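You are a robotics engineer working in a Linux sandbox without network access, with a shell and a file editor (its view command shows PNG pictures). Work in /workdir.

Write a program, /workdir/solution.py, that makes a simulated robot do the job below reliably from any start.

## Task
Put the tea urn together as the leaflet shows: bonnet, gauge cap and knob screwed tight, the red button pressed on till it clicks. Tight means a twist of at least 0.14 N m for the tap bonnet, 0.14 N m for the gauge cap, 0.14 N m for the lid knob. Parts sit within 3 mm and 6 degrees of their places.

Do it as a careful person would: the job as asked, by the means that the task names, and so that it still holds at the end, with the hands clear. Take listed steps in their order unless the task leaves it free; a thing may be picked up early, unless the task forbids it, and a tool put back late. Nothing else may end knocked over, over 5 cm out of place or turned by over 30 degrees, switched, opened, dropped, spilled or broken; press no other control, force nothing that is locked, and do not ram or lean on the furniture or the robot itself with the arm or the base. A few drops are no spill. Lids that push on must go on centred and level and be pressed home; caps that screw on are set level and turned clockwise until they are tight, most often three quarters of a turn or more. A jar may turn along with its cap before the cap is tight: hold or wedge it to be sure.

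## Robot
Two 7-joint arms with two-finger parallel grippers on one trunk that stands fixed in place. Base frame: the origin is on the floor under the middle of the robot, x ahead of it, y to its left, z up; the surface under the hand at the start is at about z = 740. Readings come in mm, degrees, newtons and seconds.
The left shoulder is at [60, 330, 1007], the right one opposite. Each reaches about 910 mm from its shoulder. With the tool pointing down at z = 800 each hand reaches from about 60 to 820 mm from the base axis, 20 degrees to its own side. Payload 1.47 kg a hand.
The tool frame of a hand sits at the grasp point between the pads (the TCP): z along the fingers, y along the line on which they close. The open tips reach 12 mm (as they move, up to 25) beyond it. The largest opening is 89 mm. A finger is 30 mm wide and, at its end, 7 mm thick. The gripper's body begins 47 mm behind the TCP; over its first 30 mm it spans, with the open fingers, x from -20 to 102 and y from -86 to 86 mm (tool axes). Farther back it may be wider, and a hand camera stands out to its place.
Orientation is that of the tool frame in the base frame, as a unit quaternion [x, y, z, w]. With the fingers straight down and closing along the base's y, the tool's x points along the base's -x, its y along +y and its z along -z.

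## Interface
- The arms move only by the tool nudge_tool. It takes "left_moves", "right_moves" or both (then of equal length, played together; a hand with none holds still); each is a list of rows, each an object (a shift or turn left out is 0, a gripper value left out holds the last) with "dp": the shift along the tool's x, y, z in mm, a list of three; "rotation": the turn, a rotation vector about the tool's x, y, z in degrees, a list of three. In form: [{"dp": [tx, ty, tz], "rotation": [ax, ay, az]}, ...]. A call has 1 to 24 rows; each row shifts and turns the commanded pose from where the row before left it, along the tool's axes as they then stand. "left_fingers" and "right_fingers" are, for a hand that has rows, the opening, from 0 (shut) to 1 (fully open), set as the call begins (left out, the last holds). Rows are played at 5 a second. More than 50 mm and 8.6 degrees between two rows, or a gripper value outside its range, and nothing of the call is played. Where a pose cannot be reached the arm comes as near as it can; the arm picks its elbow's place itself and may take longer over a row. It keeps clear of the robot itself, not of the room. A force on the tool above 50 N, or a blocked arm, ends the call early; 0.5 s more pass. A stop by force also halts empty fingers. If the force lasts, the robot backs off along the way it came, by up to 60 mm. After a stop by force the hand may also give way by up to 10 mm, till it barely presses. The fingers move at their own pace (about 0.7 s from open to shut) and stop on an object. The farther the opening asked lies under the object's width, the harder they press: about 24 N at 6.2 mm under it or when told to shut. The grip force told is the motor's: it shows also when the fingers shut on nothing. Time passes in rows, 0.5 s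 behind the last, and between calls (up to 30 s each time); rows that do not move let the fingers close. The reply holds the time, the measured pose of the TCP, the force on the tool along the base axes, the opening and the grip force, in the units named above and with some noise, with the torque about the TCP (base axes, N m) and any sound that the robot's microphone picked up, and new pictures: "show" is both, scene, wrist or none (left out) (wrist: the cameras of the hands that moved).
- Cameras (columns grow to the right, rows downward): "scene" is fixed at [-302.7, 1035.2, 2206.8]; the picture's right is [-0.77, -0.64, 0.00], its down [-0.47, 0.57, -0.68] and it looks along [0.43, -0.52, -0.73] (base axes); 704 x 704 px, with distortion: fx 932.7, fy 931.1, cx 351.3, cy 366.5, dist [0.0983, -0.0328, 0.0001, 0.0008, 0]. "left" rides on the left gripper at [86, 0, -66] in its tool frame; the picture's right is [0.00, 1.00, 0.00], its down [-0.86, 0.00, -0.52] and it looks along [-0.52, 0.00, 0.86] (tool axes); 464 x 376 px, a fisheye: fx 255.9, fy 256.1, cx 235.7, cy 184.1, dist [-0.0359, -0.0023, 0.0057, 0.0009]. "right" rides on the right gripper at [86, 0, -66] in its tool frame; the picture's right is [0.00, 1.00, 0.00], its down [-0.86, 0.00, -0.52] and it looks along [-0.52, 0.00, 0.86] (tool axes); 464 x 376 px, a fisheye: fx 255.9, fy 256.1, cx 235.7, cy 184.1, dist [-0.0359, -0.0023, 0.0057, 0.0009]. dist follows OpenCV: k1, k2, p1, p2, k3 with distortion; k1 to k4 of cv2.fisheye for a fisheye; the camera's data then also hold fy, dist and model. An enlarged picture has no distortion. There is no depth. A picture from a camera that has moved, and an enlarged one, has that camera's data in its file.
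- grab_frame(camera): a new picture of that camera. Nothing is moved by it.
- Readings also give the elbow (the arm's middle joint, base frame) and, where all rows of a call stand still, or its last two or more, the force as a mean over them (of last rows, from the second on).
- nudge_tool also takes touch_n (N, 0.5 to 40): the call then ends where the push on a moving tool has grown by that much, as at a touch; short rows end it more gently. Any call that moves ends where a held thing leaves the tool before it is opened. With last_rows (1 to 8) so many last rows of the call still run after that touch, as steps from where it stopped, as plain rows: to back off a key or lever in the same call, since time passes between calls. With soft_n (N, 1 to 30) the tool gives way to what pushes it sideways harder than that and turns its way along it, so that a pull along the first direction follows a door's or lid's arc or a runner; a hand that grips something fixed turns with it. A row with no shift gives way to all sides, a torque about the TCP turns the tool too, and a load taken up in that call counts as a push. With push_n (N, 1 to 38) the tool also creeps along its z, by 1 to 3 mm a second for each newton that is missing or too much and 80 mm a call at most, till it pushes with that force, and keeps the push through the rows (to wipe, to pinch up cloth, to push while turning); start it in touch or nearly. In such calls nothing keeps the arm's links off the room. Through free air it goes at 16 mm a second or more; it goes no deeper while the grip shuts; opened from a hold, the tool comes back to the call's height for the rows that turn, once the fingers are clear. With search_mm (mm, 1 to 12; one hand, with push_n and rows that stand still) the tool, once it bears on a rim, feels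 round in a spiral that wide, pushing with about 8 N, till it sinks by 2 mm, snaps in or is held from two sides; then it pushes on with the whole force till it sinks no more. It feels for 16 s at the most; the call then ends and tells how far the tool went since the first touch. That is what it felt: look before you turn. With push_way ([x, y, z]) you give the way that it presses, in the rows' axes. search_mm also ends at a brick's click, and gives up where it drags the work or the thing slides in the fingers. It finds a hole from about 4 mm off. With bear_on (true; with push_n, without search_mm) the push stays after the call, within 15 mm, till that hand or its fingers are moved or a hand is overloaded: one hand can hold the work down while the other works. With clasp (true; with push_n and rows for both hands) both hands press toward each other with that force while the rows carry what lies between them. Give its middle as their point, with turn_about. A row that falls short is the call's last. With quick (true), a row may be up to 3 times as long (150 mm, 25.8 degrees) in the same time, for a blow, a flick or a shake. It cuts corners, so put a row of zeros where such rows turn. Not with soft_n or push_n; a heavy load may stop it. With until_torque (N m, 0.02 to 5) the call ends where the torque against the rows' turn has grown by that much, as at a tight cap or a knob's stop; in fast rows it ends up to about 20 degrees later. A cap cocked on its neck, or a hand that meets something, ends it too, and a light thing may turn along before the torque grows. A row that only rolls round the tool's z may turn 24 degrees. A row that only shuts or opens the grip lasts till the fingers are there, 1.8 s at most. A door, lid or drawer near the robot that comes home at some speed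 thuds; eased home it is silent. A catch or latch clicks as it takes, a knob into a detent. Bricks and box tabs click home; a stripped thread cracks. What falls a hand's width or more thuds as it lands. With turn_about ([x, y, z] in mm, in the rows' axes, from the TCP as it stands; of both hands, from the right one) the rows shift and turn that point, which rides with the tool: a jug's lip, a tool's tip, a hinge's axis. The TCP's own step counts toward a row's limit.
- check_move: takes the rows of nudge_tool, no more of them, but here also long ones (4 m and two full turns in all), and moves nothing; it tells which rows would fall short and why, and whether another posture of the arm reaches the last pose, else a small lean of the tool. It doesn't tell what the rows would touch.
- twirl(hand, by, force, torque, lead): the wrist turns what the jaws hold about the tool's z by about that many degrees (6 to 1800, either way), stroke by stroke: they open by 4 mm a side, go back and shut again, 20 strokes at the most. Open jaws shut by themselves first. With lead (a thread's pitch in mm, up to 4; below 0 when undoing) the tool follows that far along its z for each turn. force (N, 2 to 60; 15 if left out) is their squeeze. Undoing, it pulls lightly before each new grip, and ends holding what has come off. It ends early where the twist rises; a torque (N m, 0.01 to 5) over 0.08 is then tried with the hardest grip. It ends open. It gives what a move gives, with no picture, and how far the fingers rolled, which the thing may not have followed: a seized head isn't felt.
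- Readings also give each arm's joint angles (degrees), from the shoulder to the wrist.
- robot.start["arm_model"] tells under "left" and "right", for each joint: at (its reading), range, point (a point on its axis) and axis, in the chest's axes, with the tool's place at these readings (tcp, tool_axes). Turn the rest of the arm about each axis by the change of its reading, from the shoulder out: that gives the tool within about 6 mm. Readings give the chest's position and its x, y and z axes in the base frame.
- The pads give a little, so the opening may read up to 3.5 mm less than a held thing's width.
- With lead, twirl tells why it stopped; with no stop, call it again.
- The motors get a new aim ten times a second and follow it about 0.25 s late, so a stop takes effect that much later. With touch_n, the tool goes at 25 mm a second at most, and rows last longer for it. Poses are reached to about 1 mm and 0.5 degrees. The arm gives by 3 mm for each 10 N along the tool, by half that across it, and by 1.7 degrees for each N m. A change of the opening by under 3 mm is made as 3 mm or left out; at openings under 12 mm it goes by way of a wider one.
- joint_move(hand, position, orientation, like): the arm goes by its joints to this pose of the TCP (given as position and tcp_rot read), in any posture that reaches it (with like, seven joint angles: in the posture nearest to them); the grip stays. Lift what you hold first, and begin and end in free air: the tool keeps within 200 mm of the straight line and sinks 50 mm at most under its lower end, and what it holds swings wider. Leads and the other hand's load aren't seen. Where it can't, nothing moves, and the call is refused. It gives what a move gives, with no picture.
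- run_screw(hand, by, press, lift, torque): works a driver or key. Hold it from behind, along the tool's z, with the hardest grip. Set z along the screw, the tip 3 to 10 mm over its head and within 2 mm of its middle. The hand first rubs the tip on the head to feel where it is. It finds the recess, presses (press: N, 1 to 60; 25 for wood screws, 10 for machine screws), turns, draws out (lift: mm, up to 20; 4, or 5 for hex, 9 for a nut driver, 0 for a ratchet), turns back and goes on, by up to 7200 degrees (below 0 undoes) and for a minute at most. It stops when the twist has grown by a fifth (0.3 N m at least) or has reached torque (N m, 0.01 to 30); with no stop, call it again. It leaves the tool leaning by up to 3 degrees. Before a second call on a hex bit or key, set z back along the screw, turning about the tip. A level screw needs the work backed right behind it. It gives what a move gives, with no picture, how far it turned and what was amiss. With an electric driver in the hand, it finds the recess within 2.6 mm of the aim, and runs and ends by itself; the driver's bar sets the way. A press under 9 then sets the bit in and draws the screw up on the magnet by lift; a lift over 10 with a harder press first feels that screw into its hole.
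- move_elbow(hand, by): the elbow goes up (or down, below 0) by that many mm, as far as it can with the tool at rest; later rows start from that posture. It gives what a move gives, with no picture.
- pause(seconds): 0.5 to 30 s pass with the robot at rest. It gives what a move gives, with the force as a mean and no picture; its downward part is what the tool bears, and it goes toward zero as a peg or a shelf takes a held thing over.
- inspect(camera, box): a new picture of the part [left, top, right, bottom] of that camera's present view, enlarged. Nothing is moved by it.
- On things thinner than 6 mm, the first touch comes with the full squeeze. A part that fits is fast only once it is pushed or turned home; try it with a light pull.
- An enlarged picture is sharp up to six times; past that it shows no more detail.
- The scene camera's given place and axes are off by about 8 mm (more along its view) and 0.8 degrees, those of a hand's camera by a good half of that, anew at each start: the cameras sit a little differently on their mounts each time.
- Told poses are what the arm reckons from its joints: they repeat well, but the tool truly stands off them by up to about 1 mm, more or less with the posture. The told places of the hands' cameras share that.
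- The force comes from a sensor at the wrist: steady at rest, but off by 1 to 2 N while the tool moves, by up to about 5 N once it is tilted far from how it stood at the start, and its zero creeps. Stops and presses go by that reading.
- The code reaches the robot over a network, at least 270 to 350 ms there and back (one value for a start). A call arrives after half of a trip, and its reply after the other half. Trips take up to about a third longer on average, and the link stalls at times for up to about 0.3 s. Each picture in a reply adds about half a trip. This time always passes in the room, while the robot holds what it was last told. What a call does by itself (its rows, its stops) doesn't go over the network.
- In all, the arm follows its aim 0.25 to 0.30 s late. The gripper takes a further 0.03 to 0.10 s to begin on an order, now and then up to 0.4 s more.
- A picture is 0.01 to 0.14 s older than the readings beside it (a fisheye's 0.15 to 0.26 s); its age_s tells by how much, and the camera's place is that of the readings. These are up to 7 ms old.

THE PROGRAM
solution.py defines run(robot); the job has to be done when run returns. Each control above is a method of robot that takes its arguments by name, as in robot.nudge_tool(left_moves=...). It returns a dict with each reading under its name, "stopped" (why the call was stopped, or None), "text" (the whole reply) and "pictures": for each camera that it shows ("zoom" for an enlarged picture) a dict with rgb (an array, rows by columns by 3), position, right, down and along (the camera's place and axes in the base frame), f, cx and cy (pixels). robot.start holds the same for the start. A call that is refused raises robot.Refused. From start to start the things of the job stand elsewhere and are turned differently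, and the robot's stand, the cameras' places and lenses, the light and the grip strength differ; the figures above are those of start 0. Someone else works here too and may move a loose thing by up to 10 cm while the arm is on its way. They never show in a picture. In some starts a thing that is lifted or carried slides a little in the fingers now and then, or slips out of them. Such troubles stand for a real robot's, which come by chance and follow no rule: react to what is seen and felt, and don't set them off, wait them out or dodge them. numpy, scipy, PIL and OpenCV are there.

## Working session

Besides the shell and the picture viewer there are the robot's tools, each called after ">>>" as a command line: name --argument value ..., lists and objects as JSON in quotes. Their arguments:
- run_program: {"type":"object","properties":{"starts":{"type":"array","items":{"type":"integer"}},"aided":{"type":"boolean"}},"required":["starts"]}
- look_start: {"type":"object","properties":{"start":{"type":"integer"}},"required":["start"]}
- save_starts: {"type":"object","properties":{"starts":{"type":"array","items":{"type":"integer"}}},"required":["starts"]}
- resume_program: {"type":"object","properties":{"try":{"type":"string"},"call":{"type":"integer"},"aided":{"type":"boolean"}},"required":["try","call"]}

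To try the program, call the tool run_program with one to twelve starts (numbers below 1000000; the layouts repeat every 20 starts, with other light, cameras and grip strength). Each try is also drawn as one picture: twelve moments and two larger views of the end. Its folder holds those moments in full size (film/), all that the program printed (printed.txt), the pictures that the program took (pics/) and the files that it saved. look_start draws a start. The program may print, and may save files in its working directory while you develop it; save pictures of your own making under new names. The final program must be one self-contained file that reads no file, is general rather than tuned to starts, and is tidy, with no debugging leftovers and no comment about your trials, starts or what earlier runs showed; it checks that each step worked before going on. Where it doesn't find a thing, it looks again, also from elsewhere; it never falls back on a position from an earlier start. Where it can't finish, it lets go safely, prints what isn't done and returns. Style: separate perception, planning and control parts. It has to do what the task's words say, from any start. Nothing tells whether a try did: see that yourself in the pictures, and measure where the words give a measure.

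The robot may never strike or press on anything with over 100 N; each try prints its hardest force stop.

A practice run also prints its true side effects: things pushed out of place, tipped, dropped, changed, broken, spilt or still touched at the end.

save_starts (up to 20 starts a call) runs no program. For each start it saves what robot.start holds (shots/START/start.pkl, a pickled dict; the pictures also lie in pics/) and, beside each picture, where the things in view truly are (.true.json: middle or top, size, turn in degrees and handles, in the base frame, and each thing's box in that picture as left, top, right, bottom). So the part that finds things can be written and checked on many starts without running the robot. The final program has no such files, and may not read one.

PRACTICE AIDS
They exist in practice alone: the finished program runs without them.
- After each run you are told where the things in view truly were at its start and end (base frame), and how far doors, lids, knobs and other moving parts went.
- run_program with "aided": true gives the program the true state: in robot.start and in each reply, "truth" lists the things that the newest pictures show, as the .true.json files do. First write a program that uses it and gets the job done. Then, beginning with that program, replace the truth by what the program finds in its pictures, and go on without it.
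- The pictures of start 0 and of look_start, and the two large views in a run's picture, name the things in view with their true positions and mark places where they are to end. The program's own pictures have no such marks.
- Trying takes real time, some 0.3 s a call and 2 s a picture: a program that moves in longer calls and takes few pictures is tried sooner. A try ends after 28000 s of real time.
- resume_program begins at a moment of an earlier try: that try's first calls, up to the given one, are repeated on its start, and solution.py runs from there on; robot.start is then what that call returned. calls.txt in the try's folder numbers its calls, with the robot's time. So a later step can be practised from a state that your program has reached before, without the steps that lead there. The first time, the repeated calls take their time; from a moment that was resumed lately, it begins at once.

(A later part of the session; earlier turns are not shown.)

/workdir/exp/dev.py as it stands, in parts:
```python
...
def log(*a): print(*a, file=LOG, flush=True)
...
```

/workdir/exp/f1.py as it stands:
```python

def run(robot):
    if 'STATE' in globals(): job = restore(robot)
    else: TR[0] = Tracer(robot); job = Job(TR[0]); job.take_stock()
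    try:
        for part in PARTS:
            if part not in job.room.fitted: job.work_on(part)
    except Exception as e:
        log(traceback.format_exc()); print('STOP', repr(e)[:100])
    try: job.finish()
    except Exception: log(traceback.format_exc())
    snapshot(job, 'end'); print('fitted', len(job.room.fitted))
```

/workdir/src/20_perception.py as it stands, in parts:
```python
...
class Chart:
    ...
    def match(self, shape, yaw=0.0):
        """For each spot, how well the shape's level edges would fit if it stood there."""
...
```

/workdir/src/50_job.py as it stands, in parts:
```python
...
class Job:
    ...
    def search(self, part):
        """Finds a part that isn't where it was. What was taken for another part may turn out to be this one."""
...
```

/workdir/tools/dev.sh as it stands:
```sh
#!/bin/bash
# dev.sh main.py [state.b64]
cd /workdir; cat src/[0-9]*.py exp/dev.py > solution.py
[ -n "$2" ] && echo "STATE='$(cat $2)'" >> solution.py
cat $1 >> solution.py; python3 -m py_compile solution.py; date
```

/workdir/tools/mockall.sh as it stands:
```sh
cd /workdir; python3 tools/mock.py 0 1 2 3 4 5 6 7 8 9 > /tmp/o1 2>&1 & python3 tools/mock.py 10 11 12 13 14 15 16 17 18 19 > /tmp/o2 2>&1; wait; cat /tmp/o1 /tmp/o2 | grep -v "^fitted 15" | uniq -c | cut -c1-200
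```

```bash
cd /workdir; cat src/10_models.py; sed -n 618,634p runs/027_start74/log.txt | cut -c1-220
```

```text
# ======================================================================================
# Models: the urn, its parts and the hand
# ======================================================================================

TABLE = 740.0

# The urn's frame lies on the table under the middle of its body; the tap points along -x.
TAP, GAUGE, MIDDLE = (-140.0, 0.0), (0.0, -110.0), (0.0, 0.0)
TAP_TOP, GAUGE_TOP, SOCKET_TOP, RIM_TOP, LEDGE = 145.0, 256.0, 125.0, 251.0, 232.5


def both(span):
    return span, (-span[1], -span[0])


def mouth(outer, inner, top, depth, at=MIDDLE):
    wall = Tube(outer, top - depth, top, inner, at)
    return Shape([wall], [circle(outer, top, at), circle(inner, top, at)], [wall])


def hub_disc(radius, height):
    hub = Tube(9, 3, height, 5)
    return Shape([Tube(radius, 0, 3, 5), hub], [circle(radius, 3), circle(9, height), circle(5, height)], [hub])


PLATE = Shape(
    [Block((-186, 85), (-84, 84), (0, 6))] + [Block((-178, -101), y, (6, 12)) for y in both((29.9, 34))],
    [segment((-186, -84, z), (-186, 84, z)) for z in (0, 6)]
    + [segment((-186, y, 6), (-60, y, 6)) for y in (-84, 84)])
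RAILS = Shape(
    PLATE.solids,
    PLATE.edges[1:] + [segment((-178, y, 11.6), (-101, y, 11.6)) for y in (-34, -30, 30, 34)]
    + [uprights([-178.2], (-34.2, -29.8, 29.8, 34.2), (7, 11))])
TAP_MOUTH = mouth(12.6, 9.9, TAP_TOP, 17, TAP)
GAUGE_MOUTH = mouth(10.5, 7.9, GAUGE_TOP, 16, GAUGE)
GAUGE_SOCKET = mouth(10.5, 7.9, SOCKET_TOP, 16, GAUGE)
RIM = Shape([Tube(83.5, 228, RIM_TOP, 81), Tube(83.5, 228, LEDGE, 72)], [circle(83.5, RIM_TOP), circle(72, LEDGE)])
BODY = Shape(
    [*RIM.solids, Tube(75, 0, 110), Tube(75, 110, LEDGE, 72),
     Tube(12.6, 112, TAP_TOP, 9.9, TAP), Tube(6, 98, 112, 0, TAP), Block((-130, -70), (-7, 7), (116, 130)),
     Tube(10.5, 236, GAUGE_TOP, 7.9, GAUGE), Block((-5, 5), (-100, -82), (238, 247)),
     Tube(10.5, 103, SOCKET_TOP, 7.9, GAUGE), Block((-4, 4), (-100, -72), (110, 120))])
URN = Shape([*PLATE.solids, *BODY.solids], [*PLATE.edges, *RIM.edges, *TAP_MOUTH.edges, *GAUGE_MOUTH.edges])

PAN = Shape(
    [Block((-37.4, 37.4), (-27.9, 27.9), (0, 3))]
    + [Block(x, (-27.9, 27.9), (0, 20)) for x in both((34.5, 37.4))]
    + [Block((-37.4, 37.4), y, (0, 20)) for y in both((25, 27.9))],
    [rectangle((-37.4, 37.4), (-27.9, 27.9), z) for z in (0, 20)] + [rectangle((-34.5, 34.5), (-25, 25), 20)])
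GRID = Shape(
    [Block((-33.5, 33.5), (-24, 24), (11, 14))]
    + [Block((-33.5, 33.5), y, (0, 14)) for y in both((21, 24))]
    + [Block(x, (-8, 8), (14, 27)) for x in both((29.5, 33.5))],
    [rectangle((-33.5, 33.5), (-24, 24), 14)] + [rectangle(x, (-8, 8), 27) for x in both((29.5, 33.5))]
    + [rectangle((-33.5, 33.5), y, 0) for y in both((21, 24))]
    + [segment((x, -21, 11), (x, 21, 11)) for x in (-33.5, 33.5)]
    + [uprights((-33.5, 33.5), (-24, -21, 21, 24), (0, 12)), uprights((-33, -29.5, 29.5, 33), (-8, 8), (15, 27))])
PLUNGER = Shape([Puck(8.2, 0, 12, 0.1), Puck(4.05, 11, 46, 1.4, open_below=True)])
SPRING = Shape([Puck(7.05, 0.3, 12.5, 0.1)])
BONNET = Shape([Puck(16.9, 0, 16.3, 2)], [circle(4.7, 16.3)])
BUTTON = Shape([Puck(10.9, 0, 14, 1.6)])
GLASS = Shape([Tube(6, 0, 155, 3)], [circle(6, 155), circle(3.2, 155), circle(6, 0)], [Tube(6, 0, 155)])
HOLDER_TOP = 35.0
HOLDER = Shape([Block((-25, 25), (-25, 25), (0, HOLDER_TOP))], [rectangle((-25, 25), (-25, 25), HOLDER_TOP)])
CAP = Shape([Puck(15, 0, 27.8, 1.3)])
STEM = Shape([Tube(25, 0, 5), Tube(13, 52, 55), Tube(4.5, 0, 118), Tube(3, 0, 122)],
             [circle(25, 5), circle(13, 55), circle(3, 122)], [Tube(4.5, 12, 52), Tube(4.5, 55, 118)])
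BASKET = Shape([Tube(55, 0, 45, 53), Tube(55, 0, 3.5, 5)], [circle(55, 45), circle(4.9, 3.5), circle(55, 0)])
RING = Shape([Tube(79.5, 0, 10, 72)], [circle(radius, z) for radius in (72, 79.5) for z in (0, 10)])
LID = Shape([Tube(79.7, 0, 3), Tube(40, 0, 14), Tube(10, 0, 29), Tube(2.5, 0, 39)],
            [circle(79.7, 3), circle(10, 29), circle(2.5, 39)], [Tube(10, 19, 29), Tube(2.5, 29, 39)])
KNOB = Shape([Puck(18, 0, 22, 2)])

# The upper ends of fitted parts that others go over, in the parts' own frames.
PLUNGER_TIP = Shape([Puck(4.05, 28, 46, 1.4, open_below=True)])
STEM_TIP = Shape([Tube(4.5, 100, 118), Tube(3, 100, 122)], [circle(3, 122)], [Tube(4.5, 104, 118)])
STUD = Shape(LID.solids[2:], LID.edges[1:], LID.rounds)


@dataclass(frozen=True)
class Gate:
    """Something that a part has to pass on its way down."""
    shape: Shape
    level: float                    # how high the part's foot is when the two meet
    place: tuple = (0.0, 0.0, 0.0)  # of the shape, in the urn's frame


@dataclass(frozen=True, eq=False)
class Part:
    """A part of the urn. Its frame lies in the middle of its foot."""
    name: str
    shape: Shape
    site: tuple            # where its foot belongs, in the urn's frame
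    gates: tuple
    width: float           # what the pads take between them
    floor: float           # how far down on it the finger tips may reach
    pitches: tuple         # how far the hand may lean while it holds it
    grips: tuple = ((0.0, 0.0),)
    oblong: bool = False
    colour: str = None     # for telling it from things of like shape
    stands: float = 0.0    # height of its foot above the table while it waits
    drop: float = 0.0      # how far above its site the fingers have to let it go
    snaps: bool = False
    thread: float = 0.0    # how far it sinks as it is screwed on
    lead: float = 2.0      # how far it sinks with each turn
    push: float = 4.0      # how hard it is pressed down as it is tightened
    aside: float = 0.0     # how far it is held away from the camera so that its gates show beside it
    tilts: tuple = (0,)    # how it may lie after a fall, turned about its x
    leans: tuple = ()      # how it may also come to jam in its holder or lean on it
    marks: list = ()       # more edges, which tell these ways apart
    waist: float = None    # where along its z it is held to be turned upright
    either_way: bool = False   # its two ends are alike

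    @cached_property
    def skin(self):
        return self.shape.skin()

    @cached_property
    def all_round(self):
        return replace(self.shape, edges=[*self.shape.edges, *self.marks])

    def lying(self, tilt, roll=0):
        """Its pose on a level ground, turned about x and then y, its middle over the origin."""
        pose = turn(y=roll) @ turn(x=tilt) @ shift(z=-self.height / 2)
        jammed = max(self.stands, HOLDER_TOP - 180 / tilt) if self.stands and 0 < tilt < 45 else 0.0
        return shift(z=jammed - apply(pose, self.skin)[:, 2].min()) @ pose

    @property
    def propped(self):
        """Tilts and rolls with which it may lean on something."""
        rolls = [(tilt, 22) for tilt in (0, 180)] if self.oblong else []
        return rolls + [(tilt + more, 0) for tilt in self.tilts for more in (-22, 22) if 0 < tilt + more < 180]

    @cached_property
    def girth(self):
        """How wide it is along its x at the waist."""
        skin = self.shape.skin(1.5)
        return float(np.ptp(skin[abs(skin[:, 2] - self.waist) < 1, 0]))

    @property
    def tipping(self):
        """The tilt from which it would surely still fall back onto its foot."""
        return 0.6 * math.degrees(math.atan2(self.skin[:, 1].max(), self.height / 2))

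    @property
    def fastens(self):
        return bool(self.thread) or self.snaps

    @property
    def sign(self):
        """The shape that it is found by on the table."""
        return HOLDER if self.stands else self.shape

    @property
    def radius(self):
        return float(np.hypot(*self.skin[:, :2].T).max())

    @property
    def height(self):
        return float(self.skin[:, 2].max())

    @property
    def rest(self):
        """How high its foot is at the end of the way down."""
        return self.site[2] + self.drop + self.thread

    @property
    def hover(self):
        """Where it is held, from its site, while the hand looks at both."""
        foot = 290 if self.aside and self.site[:2] == MIDDLE else max(54, self.gates[0].level + 12 + 0.4 * self.radius)
        return np.array([-30.0 * self.oblong, 0, foot - self.site[2]])

    @property
    def over(self):
        """How high its foot is as it comes in over its site."""
        return max(self.gates[0].level, RIM_TOP if self.aside else 0) + 11

    @property
    def entry(self):
        """From where the hand comes to that place: the pan and its grid go in under the tap."""
        return np.array([-32.0 * self.oblong, 0, 0])


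PAN_SITE, PLUNGER_SITE, STEM_SITE, LID_SITE = (*TAP, 6), (*TAP, 122), (*MIDDLE, 110), (*MIDDLE, 242.7)
OVER_STEM, INTO_RIM = (Gate(STEM_TIP, 232, STEM_SITE),), (Gate(RIM, RIM_TOP),)
LEANING, ANY_LEAN, TUMBLING = (10, 18), (0, 12, 24), (0, 90, 180)
PARTS = [
    Part("drip pan", PAN, PAN_SITE, (Gate(RAILS, 12.5),),
         width=56, floor=9, pitches=(32,), grips=((-29, 0),), oblong=True,
         tilts=TUMBLING, marks=[uprights((-37.4, 37.4), (-27.9, 27.9), (0, 20))], waist=10),
    Part("drip grid", GRID, (*TAP, 10), (Gate(PAN, 26, PAN_SITE),),
         width=16, floor=18.3, pitches=(28,), grips=((-31.5, 0),), oblong=True,
         tilts=(*TUMBLING, 141), marks=[segment((-33.5, y, 11), (33.5, y, 11)) for y in (-21, 21)], waist=13),
    Part("tap plunger", PLUNGER, PLUNGER_SITE, (Gate(TAP_MOUTH, TAP_TOP),),
         width=8, floor=30, pitches=LEANING,
         tilts=(0, 97), waist=28),
    Part("tap spring", SPRING, (*TAP, 134), (Gate(PLUNGER_TIP, 168, PLUNGER_SITE),),
         width=14, floor=5, pitches=LEANING, drop=8,
         tilts=(0, 90), marks=[circle(5.4, z) for z in (0.3, 12.5)] + [circle(7.05, z) for z in (2.5, 5, 7.5, 10)], waist=6.4,
         either_way=True),
    Part("tap bonnet", BONNET, (*TAP, 136), (Gate(PLUNGER_TIP, 156, PLUNGER_SITE), Gate(TAP_MOUTH, TAP_TOP)),
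         width=34, floor=2.5, pitches=LEANING, colour="black", thread=6,
         tilts=TUMBLING, marks=[circle(12.9, 0)], waist=8),
    Part("red tap button", BUTTON, (*TAP, 159), (Gate(PLUNGER_TIP, 168, PLUNGER_SITE),),
         width=22, floor=3, pitches=LEANING, colour="red", snaps=True,
         tilts=TUMBLING, marks=[circle(4.2, 0)], waist=7),
    Part("gauge tube", GLASS, (*GAUGE, 116), (Gate(GAUGE_MOUTH, GAUGE_TOP), Gate(GAUGE_SOCKET, SOCKET_TOP)),
         width=12, floor=141, pitches=(*ANY_LEAN, 36), stands=5, drop=3, aside=14,
         tilts=(0, 90), leans=(5, 10, 15, 20, 101, 106, 112), marks=[circle(3.2, 0)], waist=151.5, either_way=True),
    Part("gauge cap", CAP, (*GAUGE, 248), (Gate(GAUGE_MOUTH, GAUGE_TOP + 0.4),),
         width=30, floor=12, pitches=ANY_LEAN, colour="blue", thread=6,
         tilts=TUMBLING, marks=[circle(10.9, 0)], waist=14),
    Part("pump stem", STEM, STEM_SITE, INTO_RIM,
         width=9, floor=100, pitches=ANY_LEAN,
         tilts=(0, 100), marks=[circle(25, 0), circle(13, 52)], waist=85),
    Part("leaf basket", BASKET, (*MIDDLE, 165), OVER_STEM,
         width=5, floor=34, pitches=(0,), grips=((0, 53), (0, -53)), drop=15, aside=60),
    Part("white filter disc", hub_disc(49, 32), (*MIDDLE, 169), OVER_STEM,
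         width=18, floor=17, pitches=(0, 12), aside=55),
    Part("water spreader", hub_disc(57, 16), (*MIDDLE, 210), OVER_STEM,
         width=18, floor=5, pitches=(0, 12), aside=60),
    Part("sealing ring", RING, (*MIDDLE, LEDGE), INTO_RIM,
         width=9, floor=5, pitches=(0,), grips=((0, 75), (0, -75)), drop=15),
    Part("urn lid", LID, LID_SITE, INTO_RIM,
         width=20, floor=19, pitches=(0, 12), aside=35),
    Part("lid knob", KNOB, (*MIDDLE, 271.5), (Gate(STUD, 281.5, LID_SITE),),
         width=36, floor=5, pitches=ANY_LEAN, colour="black", thread=5, lead=1.25, push=14,
         tilts=TUMBLING, marks=[circle(3.1, 0)], waist=11),
]
(DRIP_PAN, DRIP_GRID, TAP_PLUNGER, TAP_SPRING, TAP_BONNET, TAP_BUTTON, GAUGE_TUBE, GAUGE_CAP, PUMP_STEM,
 LEAF_BASKET, FILTER_DISC, SPREADER, SEALING_RING, URN_LID, LID_KNOB) = PARTS

# The robot's own stand, from the table's level under its middle, and an arm's base under its shoulder.
PLATFORM = Shape([Block((-300, 155), (-700, 700), (-100, 0))])
ARM_BASE = Shape([Tube(85, 0, 340)])

FULL_OPENING = 88.8
PAD_HALF_WIDTH = 16.0


def tip_reach(gap):
    """How far the finger tips reach beyond the TCP: they swing on links 55 mm long."""
    return math.sqrt(55 ** 2 - (35.5 - (FULL_OPENING - gap) / 2) ** 2) - 30.0


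def gripper_shape(gap):
    """The gripper, in the tool frame."""
    tip, side = tip_reach(gap), gap / 2
    solids = [Block((-26, 26), (-51, 51), (-85, -47)), Block((-37, 37), (-51, 51), (-185, -85)),
              Block((-56, -32), (-17, 17), (-120, -83))]
    joint, knuckle = np.array([side + 11, tip - 47]), np.array([48 + 0.385 * gap, -44 - 0.34 * gap])
    solids += [Block((-16, 16), y, (tip - 41, tip)) for y in both((side, side + 7))]
    solids += [Block((-11, 11), y, (tip - 54, tip - 9)) for y in both((side, side + 14))]
    for share in np.linspace(0, 1, 4):
        y, z = joint + share * (knuckle - joint)
        solids += [Block((-10, 10), span, (z - 12, z + 7)) for span in both((y - 7, y + 7))]
    return Shape(solids)


def hand_shape(gap):
    """The gripper with its camera."""
    return Shape([*gripper_shape(gap).solids, Block((90, 110), (-13, 13), (-100, -67)), Block((37, 90), (-13, 13), (-125, -80))])
#410 758s joint l 0  p [382.3 192.2 927.7] yaw 144.5 f [-0.6  0.2 -0.6] m [-0.04 -0.1  -0.01] gap 8.7 24.8 
#411 760s joint l 0  p [ 483.7  111.8 1152. ] yaw 91.6 f [ 0.1  0.4 -0.7] m [-0.08  0.01  0.  ] gap 8.7 24.7 
#412 763s joint l 0  p [ 559.7    0.4 1140.3] yaw 20.2 f [-0.2  0.8 -0.4] m [-0.15 -0.03 -0.04] gap 8.7 24.8 
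#413 764s nudge l 1  p [ 559.5    0.5 1140.4] yaw 20.3 f [ 0.3  0.6 -0.5] m [-0.11  0.03 -0.03] gap 8.7 25.2 
   carried [-1.5  -0.01  2.3  -0.01 -1.2   0.04  0.86]
#414 765s nudge l 1  p [ 559.5    0.5 1140.4] yaw 20.3 f [ 0.3  0.8 -0.3] m [-0.13  0.04 -0.03] gap 8.7 25.0 
#415 inspect left 
   fit 52 at [ 560.63    1.36 1012.94] d [0.65 0.35 0.14] [0.36 0.08 0.  ] sup 0.90
   fit 53 at [ 560.41    0.9  1014.17] d [0.29 0.   1.37] [-0.   -0.54  0.  ] sup 0.92
   fit 54 at [ 560.38    1.17 1014.19] d [0.06 0.26 0.02] [ 0.29 -0.11 -0.  ] sup 0.90
   inhand pump stem 0.90 0.90 [0.35 0.26 1.39] [ 0.29 -0.65  0.  ]
   askew [-0.12  0.32  0.  ] slid 0.8
   fit 55 at [559.22   1.34 740.  ] d [-0.96  0.81  0.  ] [0. 0. 0.] sup 0.95
   held [ 560.51    1.43 1073.94] tilt 0.2
#416 767s nudge l 1  p [ 558.3    0.6 1130.1] yaw 19.8 f [ 0.2 -0.1 -0.8] m [-0.02  0.   -0.01] gap 8.7 24.5 
#417 773s nudge l 24 {'touch_n': 3.5} p [ 558.     0.9 1056. ] yaw 19.8 f [ 0.1  0.9 -0.4] m [-0.14  0.01 -0.03] gap 8.7 24.9 
#418 778s nudge l 24 {'touch_n': 3.5} p [558.9   0.4 981.4] yaw 19.8 f [0.6 0.4 0.5] m [-0.09  0.03 -0.02] gap 8.7 25.0 STOP in row 24 (left hand): touch; 's line, as far along as the tool got
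```

```bash
cd /workdir; cat > tools/t_rest.py <<'E'
import re,glob,sys,collections
R=collections.defaultdict(list)
for f in sorted(sum((glob.glob('/workdir/runs/%s_*/log.txt'%r) for r in sys.argv[1:]),[])):
    part=None; last=None; n=0
    for l in open(f):
        m=re.match(r'plan (.*?) (left|right)',l)
        if m: part=m[1]; n=0
        m=re.search(r'(gate \S+ \(.*?\) \w+|sunk|hinged) \[([^\]]*)\]',l)
        if m: last=float(m[2].split()[2]); n+=l.lstrip().startswith('gate')
        if l.startswith(('CHECK','TROUBLE')) and last is not None: R[part].append('%.1f%s%s'%(last,'/%d'%n if n>1 else '','!' if l[0]=='T' else '')); last=None
for k,v in R.items(): print(k,' '.join(v))
E
python3 tools/t_rest.py 025 027; sed -n 652,700p runs/027_start74/log.txt | grep -v "^#" | cut -c1-200
```

```text
drip pan 6.8 6.3 6.8 6.7 5.8 6.6 6.4 6.6 6.5 6.4 6.0 6.2 6.6 6.6 6.7 6.5 6.5 6.4 6.4 6.2 6.2 7.0 7.0 6.1
drip grid 10.5 10.8 10.7 11.2 11.1 11.0 10.2 11.5 10.4 10.8 10.1 10.8 10.7 10.4 11.0 11.2 11.0 10.9 10.1 10.6/4 10.3 11.0 11.3/4 10.6
tap plunger 121.8 122.0 122.0 122.0 121.9 121.6 121.8 122.3 121.2 122.1 124.2 121.9 122.0 121.5 122.2 122.3 122.1 122.0 121.8 121.9 122.0 122.1 121.9 121.8
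tap spring 141.6 142.1 144.7 140.7 141.6 142.5 142.4 142.3 142.2 142.6 142.1 141.7 142.4 142.1 142.0 141.6 142.1 142.4 143.1 141.5 141.4 141.4 142.5 141.4
tap bonnet 141.5/2 141.7/2 141.6/2 141.8/2 141.9/2 141.7/2 141.5/2 141.8/2 141.4/2 141.4/2 141.5/2 141.4/2 141.5/2 141.5/2 141.6/2 141.7/2 141.4/2 141.7/2 141.9/2 141.8/2 141.8/2 141.7/2 141.8/2 142.2/2
red tap button 160.1 160.0 160.2 160.8 160.3 160.4 158.6 159.9 160.0 160.2 159.8 160.4 161.0 159.8 160.5 160.3 160.0 160.4 160.1 160.2 160.3 160.5 160.2 160.6
gauge tube 119.1/2 118.7/2 119.0/2 127.9/16! 33.8! 120.2/2 119.4/2 119.1/2 118.9/2 119.3/2 120.6/3 127.2/16! 119.3/2 118.8/2 119.5/2 118.7/2 119.7/2 118.8/2 119.0/2 119.7/2 118.8/2 118.8/8 119.0/2 127.8/16! 118.8/18 119.0/2 118.5/2
gauge cap 253.6 253.6 253.5 253.9 253.9 253.8 253.4 253.7 253.5 253.8 253.8 252.9 253.9 253.7 253.3 253.5 253.7 253.3 254.2 253.8 253.8 253.7 253.4
pump stem 110.1 109.9 110.2 110.4 110.0 110.3 110.3 110.1 110.1 110.4 110.0 110.3 109.9 110.3 110.3 109.9 110.2 110.2 110.0 110.3 113.9! 110.4 110.3
leaf basket 178.9 179.7 180.3 180.0 179.2 179.7 179.8 179.6 179.5 180.0 179.1 179.7 180.3 179.6 179.7 180.3 179.6 180.4 179.5 180.3 180.4 179.2
white filter disc 169.4 169.9 169.6 169.5 169.1 169.3 169.8 169.3 169.6 169.3 169.7 169.5 169.3 169.4 169.6 169.6 169.3 169.5 169.5 169.5 169.4 169.4
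water spreader 210.6 210.6 210.5 210.4 210.4 210.3 210.4 210.1 210.2 210.5 210.7 210.1 210.4 210.5 210.6 210.6 210.4 210.3 210.3 210.5 210.3 210.3
sealing ring 247.5 247.9 248.1 247.9 247.5 246.6 247.6 247.9 247.7 247.4 247.7 247.2 248.2 247.2 247.6 247.7 248.1 247.4 247.2 248.3 248.0 247.5
urn lid 243.0 243.3 243.2 243.3 243.1 243.4 243.2 243.0 243.3 242.8 243.1 243.1 243.5 243.3 243.2 243.2 243.7 243.2 243.4 243.1 243.2 243.1
lid knob 277.3! 277.3 277.3 277.4 276.4 276.7 277.1 277.2 277.0 277.1 277.2 276.4 277.4 277.1 277.1 277.1 277.6 277.1 277.4 276.4 277.5 277.5
   carried [-0.39  0.04  0.2   0.12  0.23 -0.13 -0.54]
   set down [369.82 199.82 744.04] stopped in row 5 (left hand): the force on the tool changed by as much as was asked; the commanded pose now lies on the row's line, as far along as the tool got [-0.
plan pump stem left pitch 12 -> 12 yaw 150 -> 20 risk 2 cost 11 tilt 0 final
   fit 56 at [370.68 199.83 740.  ] d [-0.74 -0.44  0.  ] [ 0.  0. -0.] sup 0.75
   gap 8.7 24.3 [0.  0.5 0. ]
   carrying ['60', '282', '273']
   carried [-0.99  0.18  1.4  -0.19 -0.6   0.23  0.45]
   fit 57 at [ 560.31    1.98 1012.77] d [1.12 0.85 0.18] [ 0.46  0.1  -0.  ] sup 0.91
   fit 58 at [ 560.09    1.49 1013.98] d [0.75 0.47 1.39] [ 0.   -0.54 -0.  ] sup 0.91
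   fit 59 at [ 560.03    1.79 1014.08] d [0.04 0.3  0.1 ] [ 0.37 -0.12  0.  ] sup 0.91
   inhand pump stem 0.91 0.91 [0.79 0.76 1.48] [ 0.37 -0.66  0.  ]
   askew [-0.02  0.05 -0.  ] slid 1.3
   fit 60 at [559.47   1.2  740.  ] d [-0.24  0.27  0.  ] [0. 0. 0.] sup 0.96
   held [ 560.69    1.82 1073.77] tilt 0.4
   gate 251.0 (0, 0) True [559.27   0.7  110.37] [0.  0.2 0.5]
   fit 61 at [558.31   1.3  850.1 ] d [-1.27  0.23  0.1 ] [0. 0. 0.] sup 0.79
CHECK pump stem [-1.27  0.23  0.1 ] 0.79
=== state 459 leaf basket cpu 48
plan leaf basket left pitch 0 -> 0 yaw 165 -> 140 risk 2 cost 7 tilt 0 final
```

```bash
cd /workdir; bash tools/dev.sh exp/f1.py; timeout 560 bash tools/mockall.sh 2>&1 | grep -v "^mock\|^fitted 15" | head -20
```

```text
      1 mock 0 done 1069 s, 577 calls, cpu 23
      1 UNREACHABLE right [ 467.1 -322.7 1130. ] None
      1 mock 1 done 1096 s, 603 calls, cpu 23
      1 mock 2 done 1015 s, 547 calls, cpu 15
      1 mock 3 done 1099 s, 594 calls, cpu 21
      1 UNREACHABLE right [ 412.37 -339.3  1130.  ] None
      1 mock 4 done 1043 s, 544 calls, cpu 14
      1 mock 5 done 1049 s, 547 calls, cpu 15
      1 mock 6 done 1050 s, 566 calls, cpu 16
      1 mock 7 done 1028 s, 541 calls, cpu 15
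      1 mock 8 done 1004 s, 529 calls, cpu 19
      1 mock 9 done 1079 s, 578 calls, cpu 17
      1 mock 10 done 1050 s, 566 calls, cpu 15
      1 mock 11 done 1120 s, 589 calls, cpu 16
      1 mock 12 done 986 s, 528 calls, cpu 14
      1 mock 13 done 1057 s, 570 calls, cpu 22
      1 mock 14 done 1106 s, 620 calls, cpu 26
      1 mock 15 done 1073 s, 608 calls, cpu 28
      1 mock 16 done 997 s, 538 calls, cpu 16
      1 mock 17 done 1031 s, 558 calls, cpu 16
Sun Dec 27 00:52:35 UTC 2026
```

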